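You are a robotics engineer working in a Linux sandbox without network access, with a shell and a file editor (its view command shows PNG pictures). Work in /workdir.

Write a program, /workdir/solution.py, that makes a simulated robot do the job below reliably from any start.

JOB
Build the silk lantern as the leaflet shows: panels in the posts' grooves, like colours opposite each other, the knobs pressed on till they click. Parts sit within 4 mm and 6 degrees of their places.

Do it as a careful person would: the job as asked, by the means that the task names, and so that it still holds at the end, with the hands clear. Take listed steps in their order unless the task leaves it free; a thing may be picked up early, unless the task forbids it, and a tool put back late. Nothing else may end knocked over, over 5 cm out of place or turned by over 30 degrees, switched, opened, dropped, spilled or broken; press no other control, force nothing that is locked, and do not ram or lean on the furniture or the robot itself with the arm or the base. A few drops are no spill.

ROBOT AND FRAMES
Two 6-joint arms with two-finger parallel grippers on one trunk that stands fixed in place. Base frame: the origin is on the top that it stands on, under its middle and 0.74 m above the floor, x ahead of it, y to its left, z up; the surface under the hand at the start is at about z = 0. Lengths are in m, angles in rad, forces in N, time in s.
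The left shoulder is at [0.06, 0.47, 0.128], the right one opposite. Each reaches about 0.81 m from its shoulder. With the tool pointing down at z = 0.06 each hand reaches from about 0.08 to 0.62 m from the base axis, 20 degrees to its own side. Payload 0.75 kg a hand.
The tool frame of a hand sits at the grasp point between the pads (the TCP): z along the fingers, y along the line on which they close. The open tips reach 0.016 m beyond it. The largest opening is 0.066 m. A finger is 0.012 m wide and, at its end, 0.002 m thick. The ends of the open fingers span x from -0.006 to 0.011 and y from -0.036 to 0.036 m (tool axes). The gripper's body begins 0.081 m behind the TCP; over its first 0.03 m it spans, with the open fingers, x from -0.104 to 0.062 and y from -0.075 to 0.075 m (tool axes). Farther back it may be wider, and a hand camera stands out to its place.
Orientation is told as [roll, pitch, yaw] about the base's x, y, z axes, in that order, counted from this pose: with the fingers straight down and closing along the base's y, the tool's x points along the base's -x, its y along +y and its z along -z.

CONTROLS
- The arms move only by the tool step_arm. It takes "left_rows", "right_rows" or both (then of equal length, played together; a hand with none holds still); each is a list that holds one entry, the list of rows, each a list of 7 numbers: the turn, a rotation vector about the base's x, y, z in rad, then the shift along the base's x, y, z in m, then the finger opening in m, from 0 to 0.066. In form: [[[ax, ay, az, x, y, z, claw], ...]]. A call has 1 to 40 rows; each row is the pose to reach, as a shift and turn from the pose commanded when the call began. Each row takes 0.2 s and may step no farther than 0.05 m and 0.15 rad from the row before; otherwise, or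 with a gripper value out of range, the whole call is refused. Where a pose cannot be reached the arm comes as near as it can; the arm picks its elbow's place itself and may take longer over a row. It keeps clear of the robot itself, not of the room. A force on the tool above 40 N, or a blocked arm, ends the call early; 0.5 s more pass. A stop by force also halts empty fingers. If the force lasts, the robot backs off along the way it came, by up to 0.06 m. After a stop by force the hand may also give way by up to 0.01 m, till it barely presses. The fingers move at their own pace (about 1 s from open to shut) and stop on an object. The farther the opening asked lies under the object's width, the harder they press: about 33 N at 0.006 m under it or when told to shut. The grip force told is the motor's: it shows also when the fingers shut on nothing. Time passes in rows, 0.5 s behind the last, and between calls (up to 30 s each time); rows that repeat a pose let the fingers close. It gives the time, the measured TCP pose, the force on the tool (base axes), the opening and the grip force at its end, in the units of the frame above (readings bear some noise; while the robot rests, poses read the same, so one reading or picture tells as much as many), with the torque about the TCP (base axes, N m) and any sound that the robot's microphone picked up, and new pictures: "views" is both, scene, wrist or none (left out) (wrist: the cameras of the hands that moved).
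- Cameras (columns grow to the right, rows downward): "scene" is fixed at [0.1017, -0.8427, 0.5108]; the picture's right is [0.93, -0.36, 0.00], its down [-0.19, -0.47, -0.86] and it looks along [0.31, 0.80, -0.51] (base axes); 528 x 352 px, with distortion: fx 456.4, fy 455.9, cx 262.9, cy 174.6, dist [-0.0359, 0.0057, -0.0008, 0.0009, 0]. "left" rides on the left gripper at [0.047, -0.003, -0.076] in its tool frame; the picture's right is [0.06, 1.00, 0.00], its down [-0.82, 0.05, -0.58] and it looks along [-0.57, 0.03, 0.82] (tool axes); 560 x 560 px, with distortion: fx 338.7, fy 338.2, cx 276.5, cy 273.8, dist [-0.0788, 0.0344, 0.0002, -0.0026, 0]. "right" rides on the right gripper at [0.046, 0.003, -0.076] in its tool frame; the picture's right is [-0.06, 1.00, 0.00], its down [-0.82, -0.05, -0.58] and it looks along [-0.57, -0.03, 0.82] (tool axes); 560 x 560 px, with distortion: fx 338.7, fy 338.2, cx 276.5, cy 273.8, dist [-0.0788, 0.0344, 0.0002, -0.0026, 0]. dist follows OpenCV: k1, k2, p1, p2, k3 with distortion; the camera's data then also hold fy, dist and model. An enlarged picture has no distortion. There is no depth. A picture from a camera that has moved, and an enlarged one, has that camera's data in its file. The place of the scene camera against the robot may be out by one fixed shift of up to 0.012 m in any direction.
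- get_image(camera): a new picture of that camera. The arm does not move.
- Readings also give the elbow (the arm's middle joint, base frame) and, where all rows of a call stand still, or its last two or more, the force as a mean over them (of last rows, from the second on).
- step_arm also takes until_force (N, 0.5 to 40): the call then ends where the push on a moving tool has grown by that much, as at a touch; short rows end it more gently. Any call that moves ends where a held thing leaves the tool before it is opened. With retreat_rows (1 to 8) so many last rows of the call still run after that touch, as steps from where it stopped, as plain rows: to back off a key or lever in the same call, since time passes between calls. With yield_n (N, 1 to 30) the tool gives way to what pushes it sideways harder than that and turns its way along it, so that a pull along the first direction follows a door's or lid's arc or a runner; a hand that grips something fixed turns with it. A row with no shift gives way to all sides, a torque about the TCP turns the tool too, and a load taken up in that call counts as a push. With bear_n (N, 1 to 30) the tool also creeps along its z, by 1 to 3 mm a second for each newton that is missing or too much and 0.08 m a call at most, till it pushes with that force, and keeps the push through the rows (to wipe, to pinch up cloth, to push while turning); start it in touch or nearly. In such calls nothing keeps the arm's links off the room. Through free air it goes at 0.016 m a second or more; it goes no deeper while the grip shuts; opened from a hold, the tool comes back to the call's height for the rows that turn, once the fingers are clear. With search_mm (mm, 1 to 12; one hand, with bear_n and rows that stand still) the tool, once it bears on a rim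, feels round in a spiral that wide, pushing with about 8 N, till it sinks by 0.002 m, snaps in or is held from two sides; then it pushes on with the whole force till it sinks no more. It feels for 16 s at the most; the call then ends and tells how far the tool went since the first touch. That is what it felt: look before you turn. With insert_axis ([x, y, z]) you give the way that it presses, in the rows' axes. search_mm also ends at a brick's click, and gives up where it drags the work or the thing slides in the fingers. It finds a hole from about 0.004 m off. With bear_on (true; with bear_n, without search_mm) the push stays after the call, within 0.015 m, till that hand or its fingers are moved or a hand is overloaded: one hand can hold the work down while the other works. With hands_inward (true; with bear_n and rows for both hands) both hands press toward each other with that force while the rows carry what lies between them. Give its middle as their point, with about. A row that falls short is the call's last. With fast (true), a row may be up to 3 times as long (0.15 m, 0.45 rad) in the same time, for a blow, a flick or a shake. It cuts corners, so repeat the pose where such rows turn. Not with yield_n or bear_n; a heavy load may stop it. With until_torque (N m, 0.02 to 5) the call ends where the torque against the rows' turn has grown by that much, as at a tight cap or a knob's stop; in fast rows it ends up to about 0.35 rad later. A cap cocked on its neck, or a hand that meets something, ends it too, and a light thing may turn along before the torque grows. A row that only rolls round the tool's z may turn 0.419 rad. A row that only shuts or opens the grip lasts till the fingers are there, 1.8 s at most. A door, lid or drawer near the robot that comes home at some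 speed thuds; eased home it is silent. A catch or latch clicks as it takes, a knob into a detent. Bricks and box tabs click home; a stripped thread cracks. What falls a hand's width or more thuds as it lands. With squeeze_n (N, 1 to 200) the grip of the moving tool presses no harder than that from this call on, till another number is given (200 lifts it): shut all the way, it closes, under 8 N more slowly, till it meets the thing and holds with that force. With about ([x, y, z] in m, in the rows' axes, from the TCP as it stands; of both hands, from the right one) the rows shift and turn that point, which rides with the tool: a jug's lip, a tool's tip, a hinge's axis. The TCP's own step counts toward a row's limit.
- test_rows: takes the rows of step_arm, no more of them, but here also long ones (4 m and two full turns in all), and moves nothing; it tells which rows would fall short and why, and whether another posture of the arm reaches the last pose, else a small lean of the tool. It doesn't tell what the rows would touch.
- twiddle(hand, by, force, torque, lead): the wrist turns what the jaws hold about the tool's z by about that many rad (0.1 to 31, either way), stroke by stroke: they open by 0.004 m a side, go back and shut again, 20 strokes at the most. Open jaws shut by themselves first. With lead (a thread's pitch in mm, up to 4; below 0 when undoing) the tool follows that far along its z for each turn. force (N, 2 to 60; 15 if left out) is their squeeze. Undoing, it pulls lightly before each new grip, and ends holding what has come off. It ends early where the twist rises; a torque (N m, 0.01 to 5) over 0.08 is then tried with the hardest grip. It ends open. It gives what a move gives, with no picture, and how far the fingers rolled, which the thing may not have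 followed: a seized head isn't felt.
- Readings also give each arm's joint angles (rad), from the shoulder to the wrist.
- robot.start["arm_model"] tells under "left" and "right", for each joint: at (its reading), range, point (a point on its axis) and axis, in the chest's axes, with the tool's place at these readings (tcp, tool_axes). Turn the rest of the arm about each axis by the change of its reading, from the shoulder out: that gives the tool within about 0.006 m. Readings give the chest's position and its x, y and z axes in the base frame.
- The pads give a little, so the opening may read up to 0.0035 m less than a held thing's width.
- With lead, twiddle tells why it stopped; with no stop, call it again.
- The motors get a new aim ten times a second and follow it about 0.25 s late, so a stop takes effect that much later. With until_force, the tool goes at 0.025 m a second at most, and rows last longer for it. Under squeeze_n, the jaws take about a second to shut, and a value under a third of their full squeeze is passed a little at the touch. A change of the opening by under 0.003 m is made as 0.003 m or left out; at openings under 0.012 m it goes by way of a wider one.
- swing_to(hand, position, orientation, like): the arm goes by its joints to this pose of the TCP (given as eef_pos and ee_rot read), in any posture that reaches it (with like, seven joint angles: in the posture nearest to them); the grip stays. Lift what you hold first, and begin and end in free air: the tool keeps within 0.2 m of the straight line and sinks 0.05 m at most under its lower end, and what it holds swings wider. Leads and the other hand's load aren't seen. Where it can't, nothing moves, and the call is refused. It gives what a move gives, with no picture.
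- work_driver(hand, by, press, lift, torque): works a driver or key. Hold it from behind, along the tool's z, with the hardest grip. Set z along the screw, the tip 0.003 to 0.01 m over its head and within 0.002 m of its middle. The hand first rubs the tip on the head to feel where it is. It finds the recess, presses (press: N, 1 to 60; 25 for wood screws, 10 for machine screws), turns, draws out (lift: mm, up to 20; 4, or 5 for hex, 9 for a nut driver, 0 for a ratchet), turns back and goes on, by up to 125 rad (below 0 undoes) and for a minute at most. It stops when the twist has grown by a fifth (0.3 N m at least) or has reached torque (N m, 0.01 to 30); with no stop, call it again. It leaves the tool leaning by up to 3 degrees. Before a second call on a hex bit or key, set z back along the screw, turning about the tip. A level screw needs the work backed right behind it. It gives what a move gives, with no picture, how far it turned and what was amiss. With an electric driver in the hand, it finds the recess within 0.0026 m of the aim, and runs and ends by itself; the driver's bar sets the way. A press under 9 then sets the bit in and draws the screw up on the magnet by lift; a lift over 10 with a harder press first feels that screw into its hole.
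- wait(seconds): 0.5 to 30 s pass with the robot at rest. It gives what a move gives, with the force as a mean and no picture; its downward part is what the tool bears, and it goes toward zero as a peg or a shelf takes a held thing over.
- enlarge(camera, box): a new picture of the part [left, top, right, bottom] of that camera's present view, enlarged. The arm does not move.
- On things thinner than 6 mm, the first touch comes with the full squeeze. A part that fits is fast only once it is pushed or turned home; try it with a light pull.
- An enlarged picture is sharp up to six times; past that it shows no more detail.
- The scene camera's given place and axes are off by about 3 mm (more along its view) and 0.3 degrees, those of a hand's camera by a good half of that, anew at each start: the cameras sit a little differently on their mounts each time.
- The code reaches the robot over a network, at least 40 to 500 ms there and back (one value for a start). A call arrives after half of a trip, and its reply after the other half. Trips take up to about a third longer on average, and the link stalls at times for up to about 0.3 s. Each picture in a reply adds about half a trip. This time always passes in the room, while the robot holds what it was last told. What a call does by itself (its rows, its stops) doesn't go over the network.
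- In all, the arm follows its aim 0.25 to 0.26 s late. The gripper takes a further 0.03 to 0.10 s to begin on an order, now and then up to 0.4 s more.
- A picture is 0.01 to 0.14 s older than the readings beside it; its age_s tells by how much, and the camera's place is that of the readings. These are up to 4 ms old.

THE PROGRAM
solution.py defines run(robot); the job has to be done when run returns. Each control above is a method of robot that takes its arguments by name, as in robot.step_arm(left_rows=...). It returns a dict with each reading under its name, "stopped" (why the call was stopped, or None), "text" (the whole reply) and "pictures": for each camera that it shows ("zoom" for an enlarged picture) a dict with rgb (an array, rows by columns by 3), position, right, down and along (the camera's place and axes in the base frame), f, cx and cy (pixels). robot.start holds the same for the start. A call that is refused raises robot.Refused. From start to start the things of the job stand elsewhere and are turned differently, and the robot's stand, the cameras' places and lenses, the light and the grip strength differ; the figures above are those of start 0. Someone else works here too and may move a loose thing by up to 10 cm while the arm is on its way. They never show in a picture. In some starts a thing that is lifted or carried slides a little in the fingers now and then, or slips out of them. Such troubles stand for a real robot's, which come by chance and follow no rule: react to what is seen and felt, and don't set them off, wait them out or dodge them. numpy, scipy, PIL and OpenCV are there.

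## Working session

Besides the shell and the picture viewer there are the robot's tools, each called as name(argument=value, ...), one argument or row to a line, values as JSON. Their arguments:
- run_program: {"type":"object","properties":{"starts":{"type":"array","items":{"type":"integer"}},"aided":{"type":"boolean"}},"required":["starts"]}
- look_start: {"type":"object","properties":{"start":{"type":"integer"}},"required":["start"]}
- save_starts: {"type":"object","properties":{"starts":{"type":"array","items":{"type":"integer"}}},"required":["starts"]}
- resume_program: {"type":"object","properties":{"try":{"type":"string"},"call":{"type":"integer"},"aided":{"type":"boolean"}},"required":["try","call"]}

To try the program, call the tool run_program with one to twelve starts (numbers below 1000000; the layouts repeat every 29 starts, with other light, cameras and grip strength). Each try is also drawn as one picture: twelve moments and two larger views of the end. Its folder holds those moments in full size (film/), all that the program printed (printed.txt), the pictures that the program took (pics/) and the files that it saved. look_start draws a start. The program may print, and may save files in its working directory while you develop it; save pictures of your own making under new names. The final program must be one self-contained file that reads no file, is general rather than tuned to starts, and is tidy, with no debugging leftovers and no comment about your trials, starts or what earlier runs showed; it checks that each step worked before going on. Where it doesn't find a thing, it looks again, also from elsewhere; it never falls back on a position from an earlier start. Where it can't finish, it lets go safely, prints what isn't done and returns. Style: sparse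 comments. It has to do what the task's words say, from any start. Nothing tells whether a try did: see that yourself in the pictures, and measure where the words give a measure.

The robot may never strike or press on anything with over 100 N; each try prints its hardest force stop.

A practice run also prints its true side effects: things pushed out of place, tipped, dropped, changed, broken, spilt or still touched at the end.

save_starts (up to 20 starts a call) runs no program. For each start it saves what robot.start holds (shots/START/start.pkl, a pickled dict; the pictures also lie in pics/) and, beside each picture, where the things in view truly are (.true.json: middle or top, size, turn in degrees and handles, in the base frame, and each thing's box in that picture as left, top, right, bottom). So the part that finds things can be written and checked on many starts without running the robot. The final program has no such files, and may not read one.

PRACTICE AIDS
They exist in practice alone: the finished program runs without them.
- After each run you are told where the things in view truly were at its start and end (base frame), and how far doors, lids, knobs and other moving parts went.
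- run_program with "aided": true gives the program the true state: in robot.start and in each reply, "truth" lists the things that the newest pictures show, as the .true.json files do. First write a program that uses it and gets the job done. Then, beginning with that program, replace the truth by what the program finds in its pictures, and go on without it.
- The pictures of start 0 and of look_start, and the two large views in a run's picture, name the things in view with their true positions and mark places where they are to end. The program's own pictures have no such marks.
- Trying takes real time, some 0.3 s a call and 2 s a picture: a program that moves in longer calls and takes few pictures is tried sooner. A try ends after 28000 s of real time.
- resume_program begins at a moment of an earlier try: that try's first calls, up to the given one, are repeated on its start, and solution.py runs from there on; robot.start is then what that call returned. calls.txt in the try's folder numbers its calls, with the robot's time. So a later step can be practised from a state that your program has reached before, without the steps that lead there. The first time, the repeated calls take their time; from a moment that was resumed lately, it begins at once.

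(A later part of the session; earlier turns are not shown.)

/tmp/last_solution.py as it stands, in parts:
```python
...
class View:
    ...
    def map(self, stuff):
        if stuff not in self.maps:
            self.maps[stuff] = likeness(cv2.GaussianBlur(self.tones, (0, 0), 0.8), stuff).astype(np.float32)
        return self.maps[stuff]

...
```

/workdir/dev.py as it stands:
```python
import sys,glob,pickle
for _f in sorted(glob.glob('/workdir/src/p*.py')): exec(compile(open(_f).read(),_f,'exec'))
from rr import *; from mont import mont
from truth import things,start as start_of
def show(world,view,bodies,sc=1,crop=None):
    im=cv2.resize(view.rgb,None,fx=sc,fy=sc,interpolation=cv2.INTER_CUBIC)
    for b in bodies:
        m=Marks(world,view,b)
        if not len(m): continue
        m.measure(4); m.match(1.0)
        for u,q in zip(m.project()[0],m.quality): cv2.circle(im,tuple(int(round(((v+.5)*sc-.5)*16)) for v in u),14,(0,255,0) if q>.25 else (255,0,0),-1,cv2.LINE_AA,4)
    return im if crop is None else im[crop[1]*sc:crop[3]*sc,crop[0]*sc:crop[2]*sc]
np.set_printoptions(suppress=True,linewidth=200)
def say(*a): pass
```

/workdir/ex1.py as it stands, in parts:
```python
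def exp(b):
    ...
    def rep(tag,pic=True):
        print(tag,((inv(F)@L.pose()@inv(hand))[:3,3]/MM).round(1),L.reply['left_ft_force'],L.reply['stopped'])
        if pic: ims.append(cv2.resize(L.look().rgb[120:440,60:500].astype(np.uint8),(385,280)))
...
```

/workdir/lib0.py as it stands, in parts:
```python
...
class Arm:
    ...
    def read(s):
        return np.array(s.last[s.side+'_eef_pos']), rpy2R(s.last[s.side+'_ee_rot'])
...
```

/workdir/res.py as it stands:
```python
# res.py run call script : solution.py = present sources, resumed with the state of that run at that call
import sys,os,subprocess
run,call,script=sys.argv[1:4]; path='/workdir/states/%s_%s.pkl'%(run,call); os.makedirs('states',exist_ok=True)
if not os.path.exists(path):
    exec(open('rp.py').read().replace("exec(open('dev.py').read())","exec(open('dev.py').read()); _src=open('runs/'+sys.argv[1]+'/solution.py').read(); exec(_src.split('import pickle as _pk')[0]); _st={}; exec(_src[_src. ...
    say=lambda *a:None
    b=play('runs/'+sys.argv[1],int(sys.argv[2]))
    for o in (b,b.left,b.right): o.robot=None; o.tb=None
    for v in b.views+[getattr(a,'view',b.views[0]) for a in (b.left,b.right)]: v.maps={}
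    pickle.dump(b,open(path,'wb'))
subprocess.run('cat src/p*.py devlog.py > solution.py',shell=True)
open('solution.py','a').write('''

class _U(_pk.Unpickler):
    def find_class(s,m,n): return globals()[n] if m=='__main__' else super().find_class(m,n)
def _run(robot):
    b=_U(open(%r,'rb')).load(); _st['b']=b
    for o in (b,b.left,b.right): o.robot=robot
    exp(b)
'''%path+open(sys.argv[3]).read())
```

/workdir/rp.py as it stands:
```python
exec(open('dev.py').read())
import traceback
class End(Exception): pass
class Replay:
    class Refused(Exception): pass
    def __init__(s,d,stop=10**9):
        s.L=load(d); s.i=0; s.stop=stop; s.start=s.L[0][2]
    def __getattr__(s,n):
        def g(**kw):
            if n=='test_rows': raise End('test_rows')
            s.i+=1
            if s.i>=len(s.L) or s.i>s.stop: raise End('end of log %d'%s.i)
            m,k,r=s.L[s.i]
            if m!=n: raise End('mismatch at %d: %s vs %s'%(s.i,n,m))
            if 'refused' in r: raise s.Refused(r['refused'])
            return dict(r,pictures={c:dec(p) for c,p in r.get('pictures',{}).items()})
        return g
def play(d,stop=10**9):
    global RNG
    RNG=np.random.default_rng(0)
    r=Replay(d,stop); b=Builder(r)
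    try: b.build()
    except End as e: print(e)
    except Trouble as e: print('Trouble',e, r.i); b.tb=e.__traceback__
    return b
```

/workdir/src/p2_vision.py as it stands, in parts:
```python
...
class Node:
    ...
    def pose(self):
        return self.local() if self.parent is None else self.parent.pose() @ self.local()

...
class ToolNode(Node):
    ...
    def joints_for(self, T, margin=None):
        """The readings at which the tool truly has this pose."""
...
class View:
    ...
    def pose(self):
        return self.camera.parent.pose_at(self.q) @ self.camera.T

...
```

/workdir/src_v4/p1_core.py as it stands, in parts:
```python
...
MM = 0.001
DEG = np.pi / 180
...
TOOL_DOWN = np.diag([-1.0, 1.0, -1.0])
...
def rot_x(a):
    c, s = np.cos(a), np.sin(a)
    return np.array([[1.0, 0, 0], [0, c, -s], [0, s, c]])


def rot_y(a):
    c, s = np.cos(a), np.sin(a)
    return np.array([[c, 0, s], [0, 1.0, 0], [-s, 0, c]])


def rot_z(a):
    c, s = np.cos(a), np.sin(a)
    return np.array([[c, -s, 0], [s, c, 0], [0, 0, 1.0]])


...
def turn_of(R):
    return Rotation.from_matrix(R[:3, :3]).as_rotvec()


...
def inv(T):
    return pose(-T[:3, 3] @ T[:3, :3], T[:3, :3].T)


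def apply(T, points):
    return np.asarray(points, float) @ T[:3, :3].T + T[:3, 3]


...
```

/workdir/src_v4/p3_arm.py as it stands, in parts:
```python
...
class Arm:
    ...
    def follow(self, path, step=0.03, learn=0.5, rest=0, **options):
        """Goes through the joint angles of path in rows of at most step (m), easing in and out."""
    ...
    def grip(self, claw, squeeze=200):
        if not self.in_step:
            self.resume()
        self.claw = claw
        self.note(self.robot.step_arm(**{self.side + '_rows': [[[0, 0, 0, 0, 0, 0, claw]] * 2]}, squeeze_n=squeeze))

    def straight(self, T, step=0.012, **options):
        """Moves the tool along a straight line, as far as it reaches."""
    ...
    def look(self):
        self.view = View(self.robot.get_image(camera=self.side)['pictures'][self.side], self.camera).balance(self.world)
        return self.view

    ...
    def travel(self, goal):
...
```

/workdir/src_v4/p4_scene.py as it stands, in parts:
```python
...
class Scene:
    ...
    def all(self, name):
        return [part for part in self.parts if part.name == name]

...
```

View /workdir/v/a.png

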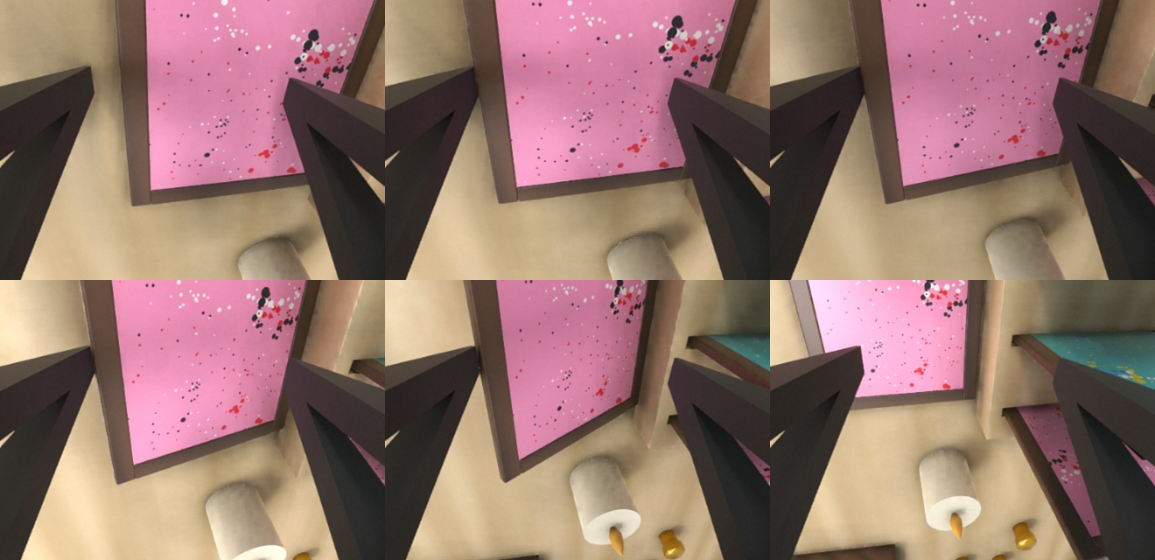

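```bash
cd /workdir && cat > exh.py <<'E'
def setup(b):
    global L,part,ims,F,half
    L=b.left; part=[p for p in b.all('panel') if not p.parent][0]; ims=[]
    T=part.pose(); mid=apply(T,part.shape.middle)*(1,1,0)
    ax=max([T[:3,0],-T[:3,0],T[:3,2],-T[:3,2]],key=lambda v:v[0]); half=0.048 if abs(ax@T[:3,0])>0.7 else 0.057
    F=pose(mid,rot_z(np.arctan2(ax[1],ax[0])))
def rep(tag,T,pic=True):
    print(tag,(F[:3,:3].T@(L.pose()-T)[:3,3]/MM).round(1),(turn_of(inv(F)@L.pose()@inv(T)@F)/DEG).round(1),L.reply['left_ft_force'],round(L.opening/MM,1),L.reply['stopped'])
    if pic:
        im=cv2.resize(L.look().rgb[130:410,100:450].astype(np.uint8),(350,280)); cv2.putText(im,str(tag),(5,20),0,0.6,(255,0,0),2); ims.append(im)
def save():
    while len(ims)%4: ims.append(ims[0]*0)
    cv2.imwrite('a.png',np.vstack([np.hstack(ims[k:k+4]) for k in range(0,len(ims),4)])[...,::-1])
E
cat exh.py > ex1.py; cat >> ex1.py <<'E'
def exp(b):
    setup(b); w=56; L.claw=w*MM
    def tool(th,lam,spin,yaw,press,up=0.,under=0.):
        P=F@pose(X*half,rot_y(th*DEG))@pose(-X*2*half)
        R=rot_z(yaw*DEG)@rot_x(spin*DEG)@rot_y(-lam*DEG)@rot_z(-90*DEG)@TOOL_DOWN; s=-np.sign(R[0,1])
        corner=max([np.array((x,s*w/2,16-under)) for x in (-2.5,7.5)],key=lambda c:(rot_z(-90*DEG)@TOOL_DOWN@c)[1])
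        return P@pose(np.array((press,0,0.5+up))*MM-R@corner*MM,R)
    def go(tag,A,B,n=6,pic=True,step=0.004):
        Ts=[tool(*a) for a in np.linspace(A,B,n+1)[1:]]
        print(' strain',round(max(map(L.strain,Ts)),2),end=' ')
        L.follow([L.tool.joints_for(T) for T in Ts],step,learn=0); rep(tag,Ts[-1],pic); return B
    L.travel(L.tool.joints_for(tool(0,14,0,-6,-8,40)))
    L.straight(tool(0,14,0,-6,-8,4),0.008)
    s=go('touch',(0,14,0,-6,-8,4,0),(0,14,0,-6,-8,-1,0),2,False)
    s=go('press',s,(0,14,0,-6,14,-0.5,0))
    s=go('lift',s,(18,24,0,-6,14,0,0))
    s=go('spin',s,(18,24,35,-6,14,0,0))
    s=go('yaw',s,(18,24,35,14,14,0,0))
    s=go('raise',s,(35,50,35,34,12,0,0))
    s=go('raise2',s,(45,65,20,36,2,0,8))
    s=go('raise3',s,(55,80,0,0,0,0,14))
    L.grip(0,30); rep('grip',L.pose()); save()
E
OMP_NUM_THREADS=1 python res.py 033_start65 103 ex1.py; python - <<'E'
exec(open('dev.py').read())
for lam,spin,yaw in ((24,0,-6),(24,35,-6),(24,35,14),(50,35,34),(65,20,36),(80,0,0)):
    R=rot_z(yaw*DEG)@rot_x(spin*DEG)@rot_y(-lam*DEG)@rot_z(-90*DEG)@TOOL_DOWN; s=-np.sign(R[0,1])
    cs=sorted([np.array((x,s*28,16)) for x in (-2.5,7.5)],key=lambda c:(rot_z(-90*DEG)@TOOL_DOWN@c)[1])
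    print(lam,spin,yaw,'n',(-s*R[:,1]).round(2),'other corner',(R@(cs[0]-cs[1])).round(1),'z',R[:,2].round(2))
E
```

```text
24 0 -6 n [ 0.91 -0.1   0.41] other corner [-1.  -9.9  0. ] z [ 0.4  -0.04 -0.91]
24 35 -6 n [ 0.88 -0.33  0.33] other corner [-0.9 -8.1 -5.7] z [ 0.46  0.48 -0.75]
24 35 14 n [ 0.94 -0.01  0.33] other corner [ 2.  -7.9 -5.7] z [ 0.27  0.61 -0.75]
50 35 34 n [ 0.78 -0.    0.63] other corner [ 4.6 -6.8 -5.7] z [ 0.43  0.73 -0.53]
65 20 36 n [ 0.52 -0.    0.85] other corner [ 5.5 -7.6 -3.4] z [ 0.65  0.65 -0.4 ]
80 0 0 n [0.17 0.   0.98] other corner [  0. -10.   0.] z [ 0.98  0.   -0.17]
```

resume_program(
  try="033_start65",
  call=103,
)

```text
start 65: the program ran to its end; ended at 376 s after 21 calls; force stops 0; side effects: none; picture: runs/039_start65/film.png
truly, at the start (base frame, m): lantern base middle [0.249, -0.291, 0.015], turned 82.0 degrees; battery candle middle [0.391, -0.129, 0.033], turned 103.0 degrees; grooved post middle [0.444, -0.38, 0.088], turned -91.0 degrees; grooved post middle [0.443, -0.44, 0.088], turned -1.0 degrees; grooved post middle [0.503, -0.441, 0.088], turned -91.0 degrees; grooved post middle [0.504, -0.381, 0.088], turned 179.0 degrees; pink silk panel middle [0.482, 0.071, 0.065], turned -5.0 degrees; teal silk panel middle [0.478, 0.03, 0.065], turned -5.0 degrees; pink silk panel middle [0.47, -0.066, 0.065], turned -5.0 degrees; teal silk panel middle [0.474, -0.016, 0.065], turned -5.0 degrees; lantern frame middle [0.155, -0.06, 0.006], turned -122.0 degrees; brass knob middle [0.448, -0.303, 0.013], turned -1.0 degrees; brass knob middle [0.403, -0.288, 0.013], turned -35.0 degrees; poppy stem middle [0.5, 0.357, 0.075], turned -90.0 degrees; stepped block middle [0.365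, 0.55, 0.027], turned -90.0 degrees; small yellow petal cup middle [0.48, 0.45, 0.014], turned -65.0 degrees
truly, at the end (base frame, m): lantern base middle [0.249, -0.291, 0.015], turned 82.0 degrees; battery candle middle [0.391, -0.129, 0.033], turned 103.0 degrees; grooved post middle [0.444, -0.38, 0.088], turned -91.0 degrees; grooved post middle [0.443, -0.44, 0.088], turned -1.0 degrees; grooved post middle [0.503, -0.441, 0.088], turned -91.0 degrees; grooved post middle [0.504, -0.381, 0.088], turned 179.0 degrees; pink silk panel middle [0.376, -0.006, 0.002], turned -3.0 degrees; teal silk panel middle [0.486, 0.031, 0.065], turned -3.0 degrees; pink silk panel middle [0.479, -0.068, 0.065], turned -3.0 degrees; teal silk panel middle [0.483, -0.016, 0.065], turned -3.0 degrees; lantern frame middle [0.155, -0.06, 0.006], turned -122.0 degrees; brass knob middle [0.203, -0.478, 0.013], turned -84.0 degrees; brass knob middle [0.448, -0.303, 0.013], turned -1.0 degrees; brass knob middle [0.403, -0.288, 0.013], turned -35.0 degrees; panel holder middle [0.484, 0.004, 0.014], turned -93.0 degrees; poppy stem middle [0.5, 0.253, 0.075], turned -90.0 degrees
 strain 0.02 touch [-0.3 -0.6  1.3] [-0.1 -0.1  0.1] [0.2, 0.1, 5.6] 56.0 None
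 strain 0.03 press [-9.4 -5.7  0.8] [ 0.1  0.4 -1. ] [-5.2, 4.8, 1.3] 56.5 None
 strain 0.04 lift [-7.7 -5.7 -0.6] [ 0.   0.4 -0.7] [-5.7, 5.7, -0.3] 56.5 None
 strain inf spin [-14.   26.1  -6.7] [ 0.1 -0.2  0.1] [0.5, -1.7, 0.8] 56.0 None
 strain inf yaw [-30.3  52.6  14. ] [-2.  -1.4 -0.1] [-1.9, 3.2, 3.3] 56.0 None
 strain inf raise [-33.3  68.1   2.8] [-4.9 -2.7 -1.6] [-3.6, 9.8, 1.5] 56.0 None
 strain inf raise2 [-28.3  52.2  -6.5] [-1.2 -0.7  0.2] [1.3, -4.1, -0.5] 56.0 None
 strain inf raise3 [ 1.7 -0.6 -1.5] [-0.6 -0.  -0.1] [3.0, -5.8, -0.6] 56.0 None
grip [0. 0. 0.] [0. 0. 0.] [2.4, -4.9, -0.3] 0.0 None
```

```bash
cd /workdir && rm v/a.png; cp $(ls -d runs/* | tail -1)/a.png v/a.png
```

```text
(no output)
```

View /workdir/v/a.png

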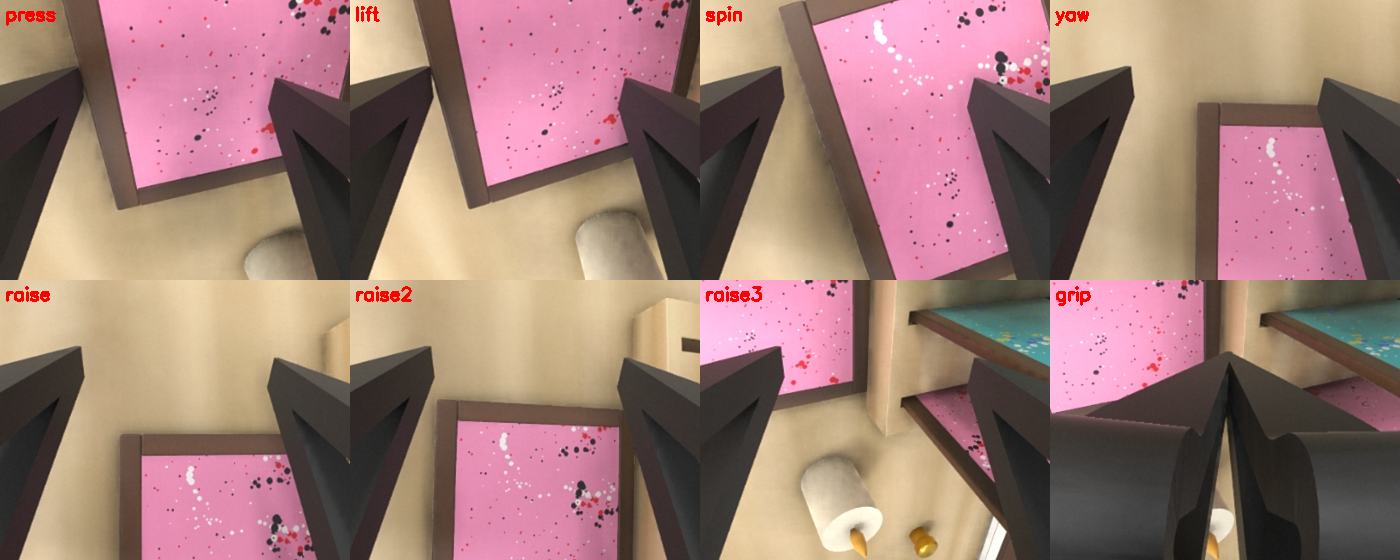

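```bash
cd /workdir && sed -i 's/R=rot_z(yaw\*DEG)@rot_x(spin\*DEG)/R=rot_z(-yaw*DEG)@rot_x(-spin*DEG)/; s/corner=max(/corner=min(/' ex1.py && OMP_NUM_THREADS=1 python res.py 033_start65 103 ex1.py
```

```text
(no output)
```

resume_program(
  try="033_start65",
  call=103,
)

```text
start 65: the program ran to its end; ended at 382 s after 21 calls; force stops 0; side effects: none; picture: runs/040_start65/film.png
truly, at the start (base frame, m): lantern base middle [0.249, -0.291, 0.015], turned 82.0 degrees; battery candle middle [0.391, -0.129, 0.033], turned 103.0 degrees; grooved post middle [0.444, -0.38, 0.088], turned -91.0 degrees; grooved post middle [0.443, -0.44, 0.088], turned -1.0 degrees; grooved post middle [0.503, -0.441, 0.088], turned -91.0 degrees; grooved post middle [0.504, -0.381, 0.088], turned 179.0 degrees; pink silk panel middle [0.482, 0.071, 0.065], turned -5.0 degrees; teal silk panel middle [0.478, 0.03, 0.065], turned -5.0 degrees; pink silk panel middle [0.47, -0.066, 0.065], turned -5.0 degrees; teal silk panel middle [0.474, -0.016, 0.065], turned -5.0 degrees; lantern frame middle [0.155, -0.06, 0.006], turned -122.0 degrees; brass knob middle [0.448, -0.303, 0.013], turned -1.0 degrees; brass knob middle [0.403, -0.288, 0.013], turned -35.0 degrees; poppy stem middle [0.5, 0.357, 0.075], turned -90.0 degrees; stepped block middle [0.365, 0.55, 0.027], turned -90.0 degrees; small yellow petal cup middle [0.48, 0.45, 0.014], turned -65.0 degrees
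truly, at the end (base frame, m): lantern base middle [0.249, -0.291, 0.015], turned 82.0 degrees; battery candle middle [0.391, -0.129, 0.033], turned 103.0 degrees; grooved post middle [0.444, -0.38, 0.088], turned -91.0 degrees; grooved post middle [0.443, -0.44, 0.088], turned -1.0 degrees; grooved post middle [0.503, -0.441, 0.088], turned -91.0 degrees; grooved post middle [0.504, -0.381, 0.088], turned 179.0 degrees; pink silk panel middle [0.376, -0.006, 0.002], turned -3.0 degrees; teal silk panel middle [0.485, 0.031, 0.065], turned -3.0 degrees; pink silk panel middle [0.479, -0.068, 0.065], turned -3.0 degrees; teal silk panel middle [0.482, -0.016, 0.065], turned -3.0 degrees; lantern frame middle [0.155, -0.06, 0.006], turned -122.0 degrees; brass knob middle [0.203, -0.478, 0.013], turned -84.0 degrees; brass knob middle [0.448, -0.303, 0.013], turned -1.0 degrees; brass knob middle [0.403, -0.288, 0.013], turned -35.0 degrees; panel holder middle [0.484, 0.004, 0.014], turned -93.0 degrees; poppy stem middle [0.5, 0.253, 0.075], turned -90.0 degrees
 strain 0.02 touch [-0.9  1.   1.2] [ 0.3  0.1 -0.3] [0.0, 3.3, 3.0] 55.8 None
 strain 0.02 press [-9.1 -5.1  0.7] [-0.   0.5 -1.2] [-5.1, 4.8, 1.2] 56.5 None
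 strain 0.04 lift [-8.4 -6.1 -0.8] [ 0.1  0.3 -1.2] [-5.9, 5.7, -0.3] 56.5 None
 strain 0.08 spin [-6.8 -5.4  1.1] [ 0.3  0.2 -1.2] [-0.3, -3.0, 0.3] 56.5 None
 strain 0.1 yaw [ 0.4 -0.6  0. ] [-0.  -0.1 -0.1] [-2.6, 1.7, 0.7] 56.0 None
 strain 0.19 raise [1.8 0.1 0.8] [-0.  -0.2 -0. ] [2.2, -1.7, -2.0] 56.0 None
 strain 0.18 raise2 [-0.2 -0.8  0.6] [ 0.1  0.1 -0.2] [-0.3, 0.6, -1.3] 56.0 None
 strain 0.11 raise3 [ 0.3 -0.7  0.8] [-0.1  0.1  0. ] [-1.3, 3.7, -0.9] 56.0 None
grip [0. 0. 0.] [-0.  0.  0.] [-2.1, 3.1, -0.7] 0.0 None
```

```bash
cd /workdir && rm v/a.png; cp $(ls -d runs/* | tail -1)/a.png v/a.png
```

```text
(no output)
```

View /workdir/v/a.png

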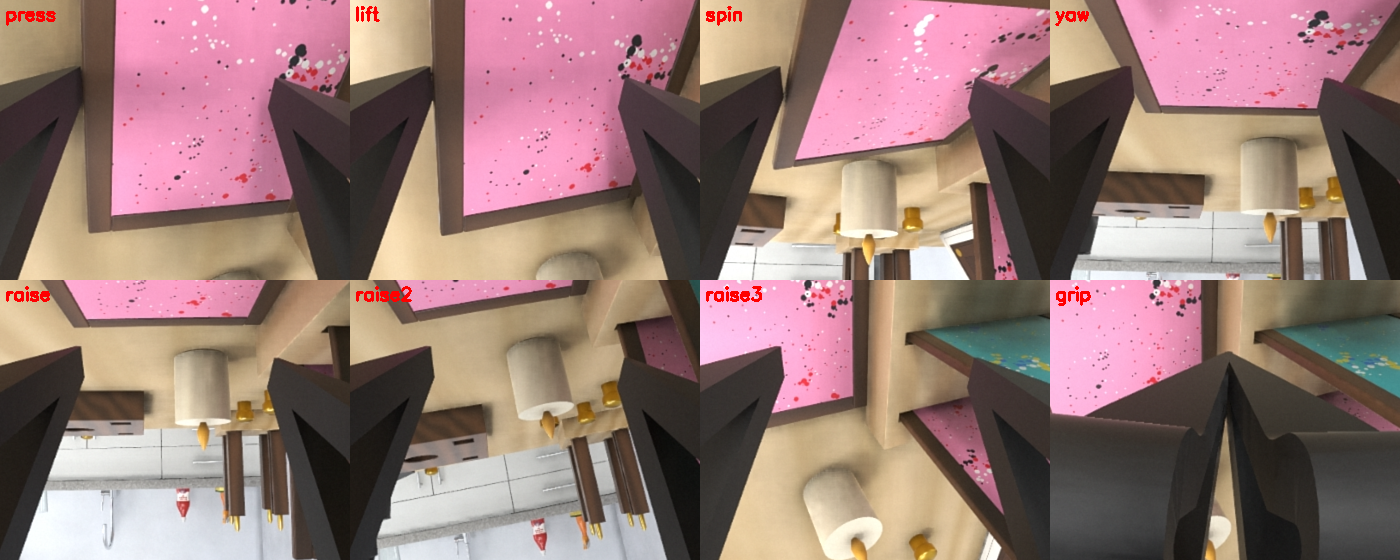

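```bash
cd /workdir && python - <<'E'
s=open('exh.py').read()
s=s.replace("im=cv2.resize(L.look().rgb[130:410,100:450].astype(np.uint8),(350,280))","im=cv2.resize(L.robot.enlarge(camera='left',box=BOX)['pictures']['zoom']['rgb'],(350,350))")
s="BOX=[140,170,240,270]\n"+s
open('exh.py','w').write(s)
e=open('ex1.py').read(); e=e[e.index('def exp'):]
e=e[:e.index("    s=go('spin'")]+"""    s=go('spin',s,(18,24,20,-6,14,0,0))
    s=go('spin',s,(18,24,40,-6,14,0,0))
    for y in (0,5,10,15): s=go('yaw%d'%y,s,(18,24,40,y,14,0,0),3)
    save()
"""
open('ex1.py','w').write(s+e)
E
OMP_NUM_THREADS=1 python res.py 033_start65 103 ex1.py
```

```text
(no output)
```

resume_program(
  try="033_start65",
  call=103,
)

```text
start 65: the program ran to its end; ended at 360 s after 19 calls; force stops 0; side effects: none; picture: runs/041_start65/film.png
truly, at the start (base frame, m): lantern base middle [0.249, -0.291, 0.015], turned 82.0 degrees; battery candle middle [0.391, -0.129, 0.033], turned 103.0 degrees; grooved post middle [0.444, -0.38, 0.088], turned -91.0 degrees; grooved post middle [0.443, -0.44, 0.088], turned -1.0 degrees; grooved post middle [0.503, -0.441, 0.088], turned -91.0 degrees; grooved post middle [0.504, -0.381, 0.088], turned 179.0 degrees; pink silk panel middle [0.482, 0.071, 0.065], turned -5.0 degrees; teal silk panel middle [0.478, 0.03, 0.065], turned -5.0 degrees; pink silk panel middle [0.47, -0.066, 0.065], turned -5.0 degrees; teal silk panel middle [0.474, -0.016, 0.065], turned -5.0 degrees; lantern frame middle [0.155, -0.06, 0.006], turned -122.0 degrees; brass knob middle [0.448, -0.303, 0.013], turned -1.0 degrees; brass knob middle [0.403, -0.288, 0.013], turned -35.0 degrees; poppy stem middle [0.5, 0.357, 0.075], turned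 -90.0 degrees; stepped block middle [0.365, 0.55, 0.027], turned -90.0 degrees; small yellow petal cup middle [0.48, 0.45, 0.014], turned -65.0 degrees
truly, at the end (base frame, m): lantern base middle [0.249, -0.291, 0.015], turned 82.0 degrees; battery candle middle [0.391, -0.129, 0.033], turned 103.0 degrees; grooved post middle [0.444, -0.38, 0.088], turned -91.0 degrees; grooved post middle [0.443, -0.44, 0.088], turned -1.0 degrees; grooved post middle [0.503, -0.441, 0.088], turned -91.0 degrees; grooved post middle [0.504, -0.381, 0.088], turned 179.0 degrees; pink silk panel middle [0.377, -0.007, 0.002], turned -3.0 degrees; teal silk panel middle [0.486, 0.031, 0.065], turned -3.0 degrees; pink silk panel middle [0.48, -0.068, 0.065], turned -3.0 degrees; teal silk panel middle [0.483, -0.016, 0.065], turned -3.0 degrees; lantern frame middle [0.155, -0.06, 0.006], turned -122.0 degrees; brass knob middle [0.203, -0.478, 0.013], turned -84.0 degrees; brass knob middle [0.448, -0.303, 0.013], turned -1.0 degrees; brass knob middle [0.403, -0.288, 0.013], turned -35.0 degrees; panel holder middle [0.485, 0.004, 0.014], turned -93.0 degrees; poppy stem middle [0.5, 0.253, 0.075], turned -90.0 degrees
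 strain 0.02 touch [-0.7  0.7  1.3] [ 0.2 -0.  -0.1] [-0.2, 4.1, 3.7] 55.8 None
 strain 0.02 press [-9.2 -4.9  0.9] [-0.3  0.3 -1.3] [-5.1, 4.9, 1.5] 56.5 None
 strain 0.04 lift [-8.7 -6.  -1.3] [-0.1  0.3 -1.4] [-5.8, 5.5, -0.3] 56.5 None
 strain 0.03 spin [-7.4 -5.   0. ] [-0.1  0.  -1. ] [0.7, -3.8, -1.4] 56.3 None
 strain 0.27 spin [-6.1 -5.1  1.1] [-0.  -0.1 -1.2] [-0.8, -2.5, -0.6] 56.5 None
 strain 0.24 yaw0 [ 0.6 -1.4  0.5] [-0.2 -0.2 -0. ] [-1.2, 0.8, -0.2] 56.0 None
 strain 0.18 yaw5 [ 0.5 -0.   0.1] [-0.   0.2  0.1] [-2.1, 2.2, 0.4] 56.0 None
 strain 0.15 yaw10 [ 0.2 -0.6  1. ] [-0.1 -0.4 -0.1] [-2.0, 2.2, -0.6] 56.0 None
 strain 0.15 yaw15 [ 0.3  1.  -0.8] [ 0.1 -0.2 -0. ] [-2.3, 2.3, -0.2] 56.0 None
```

```bash
cd /workdir && rm v/a.png; cp $(ls -d runs/* | tail -1)/a.png v/a.png
```

```text
(no output)
```

View /workdir/v/a.png

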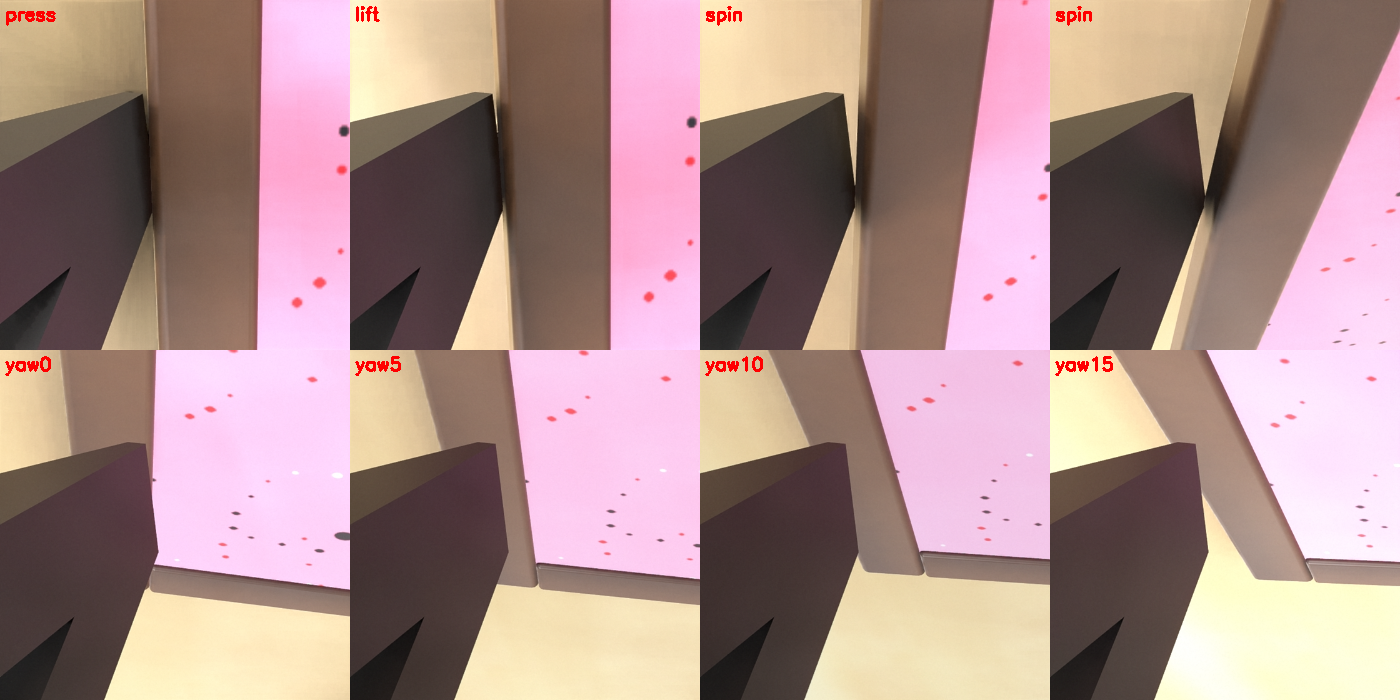

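```bash
cd /workdir && python - <<'E'
s=open('exh.py').read()
s+='''
def onward(T0,Ts,step):
    q=L.q; L.q=L.tool.joints_for(T0); L.follow([L.tool.joints_for(T) for T in Ts],step,learn=0)
'''
s=s.replace("BOX=[140,170,240,270]","BOX=[120,140,320,340]")
open('exh.py','w').write(s)
e=open('ex1.py').read(); e=e[e.index('def exp'):]
e=e.replace("L.follow([L.tool.joints_for(T) for T in Ts],step,learn=0)","onward(tool(*A),Ts,step)")
e=e[:e.index("    s=go('spin'")]+"""    s=go('spin',s,(18,24,35,-6,14,0,0))
    s=go('yaw',s,(18,24,35,14,14,0,0))
    s=go('raise',s,(35,50,35,34,12,0,0))
    s=go('raise2',s,(45,65,20,36,2,0,8))
    s=go('raise3',s,(55,80,0,0,0,0,14))
    L.grip(0,30); rep('grip',L.pose()); save()
"""
open('ex1.py','w').write(s+e)
E
OMP_NUM_THREADS=1 python res.py 033_start65 103 ex1.py
```

```text
(no output)
```

resume_program(
  try="033_start65",
  call=103,
)

```text
start 65: the program ran to its end; ended at 381 s after 21 calls; force stops 0; side effects: lantern panel0 is still touched; picture: runs/042_start65/film.png
truly, at the start (base frame, m): lantern base middle [0.249, -0.291, 0.015], turned 82.0 degrees; battery candle middle [0.391, -0.129, 0.033], turned 103.0 degrees; grooved post middle [0.444, -0.38, 0.088], turned -91.0 degrees; grooved post middle [0.443, -0.44, 0.088], turned -1.0 degrees; grooved post middle [0.503, -0.441, 0.088], turned -91.0 degrees; grooved post middle [0.504, -0.381, 0.088], turned 179.0 degrees; pink silk panel middle [0.482, 0.071, 0.065], turned -5.0 degrees; teal silk panel middle [0.478, 0.03, 0.065], turned -5.0 degrees; pink silk panel middle [0.47, -0.066, 0.065], turned -5.0 degrees; teal silk panel middle [0.474, -0.016, 0.065], turned -5.0 degrees; lantern frame middle [0.155, -0.06, 0.006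], turned -122.0 degrees; brass knob middle [0.448, -0.303, 0.013], turned -1.0 degrees; brass knob middle [0.403, -0.288, 0.013], turned -35.0 degrees; poppy stem middle [0.5, 0.357, 0.075], turned -90.0 degrees; stepped block middle [0.365, 0.55, 0.027], turned -90.0 degrees; small yellow petal cup middle [0.48, 0.45, 0.014], turned -65.0 degrees
truly, at the end (base frame, m): lantern base middle [0.249, -0.291, 0.015], turned 82.0 degrees; battery candle middle [0.391, -0.129, 0.033], turned 103.0 degrees; grooved post middle [0.444, -0.38, 0.088], turned -91.0 degrees; grooved post middle [0.443, -0.44, 0.088], turned -1.0 degrees; grooved post middle [0.503, -0.441, 0.088], turned -91.0 degrees; grooved post middle [0.504, -0.381, 0.088], turned 179.0 degrees; pink silk panel middle [0.406, -0.011, 0.046], turned -2.0 degrees; teal silk panel middle [0.49, 0.03, 0.065], turned -3.0 degrees; pink silk panel middle [0.483, -0.069, 0.065], turned -3.0 degrees; teal silk panel middle [0.486, -0.016, 0.065], turned -3.0 degrees; lantern frame middle [0.155, -0.06, 0.006], turned -122.0 degrees; brass knob middle [0.203, -0.478, 0.013], turned -84.0 degrees; brass knob middle [0.448, -0.303, 0.013], turned -1.0 degrees; brass knob middle [0.403, -0.288, 0.013], turned -35.0 degrees; panel holder middle [0.488, 0.003, 0.014], turned -93.0 degrees; poppy stem middle [0.5, 0.253, 0.075], turned -90.0 degrees
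 strain 0.02 touch [0.5 1.4 1.4] [ 0.2 -0.3  0.3] [-0.7, 3.3, 5.2] 56.0 None
 strain 0.02 press [-9.1 -5.2  0.8] [ 0.   0.4 -1.3] [-5.0, 5.0, 1.7] 56.5 None
 strain 0.04 lift [-8.7 -6.2 -0.2] [ 0.   0.3 -1.3] [-5.9, 5.6, -0.3] 56.5 None
 strain 0.08 spin [-6.6 -5.4  0.9] [ 0.1  0.2 -1.2] [-0.9, -3.1, 0.5] 56.5 None
 strain 0.1 yaw [-7.8 -5.3 -0.8] [-0.   0.4 -0.8] [-5.3, 2.3, 1.3] 56.5 None
 strain 0.19 raise [ 0.3 -0.7  1. ] [-0.2 -0.2 -0.5] [2.0, -1.5, -1.8] 56.0 None
 strain 0.18 raise2 [ 0.2 -1.6  2.3] [-0.4 -0.2 -0.1] [0.3, -0.2, -1.0] 56.0 None
 strain 0.11 raise3 [ 0.1 -0.9 -0.1] [-0.4 -0.  -0.3] [-1.3, 3.6, -1.0] 56.0 None
grip [0. 0. 0.] [-0. -0.  0.] [-2.5, 1.6, 0.2] 3.5 None
```

```bash
cd /workdir && rm v/a.png; cp $(ls -d runs/* | tail -1)/a.png v/a.png
```

```text
(no output)
```

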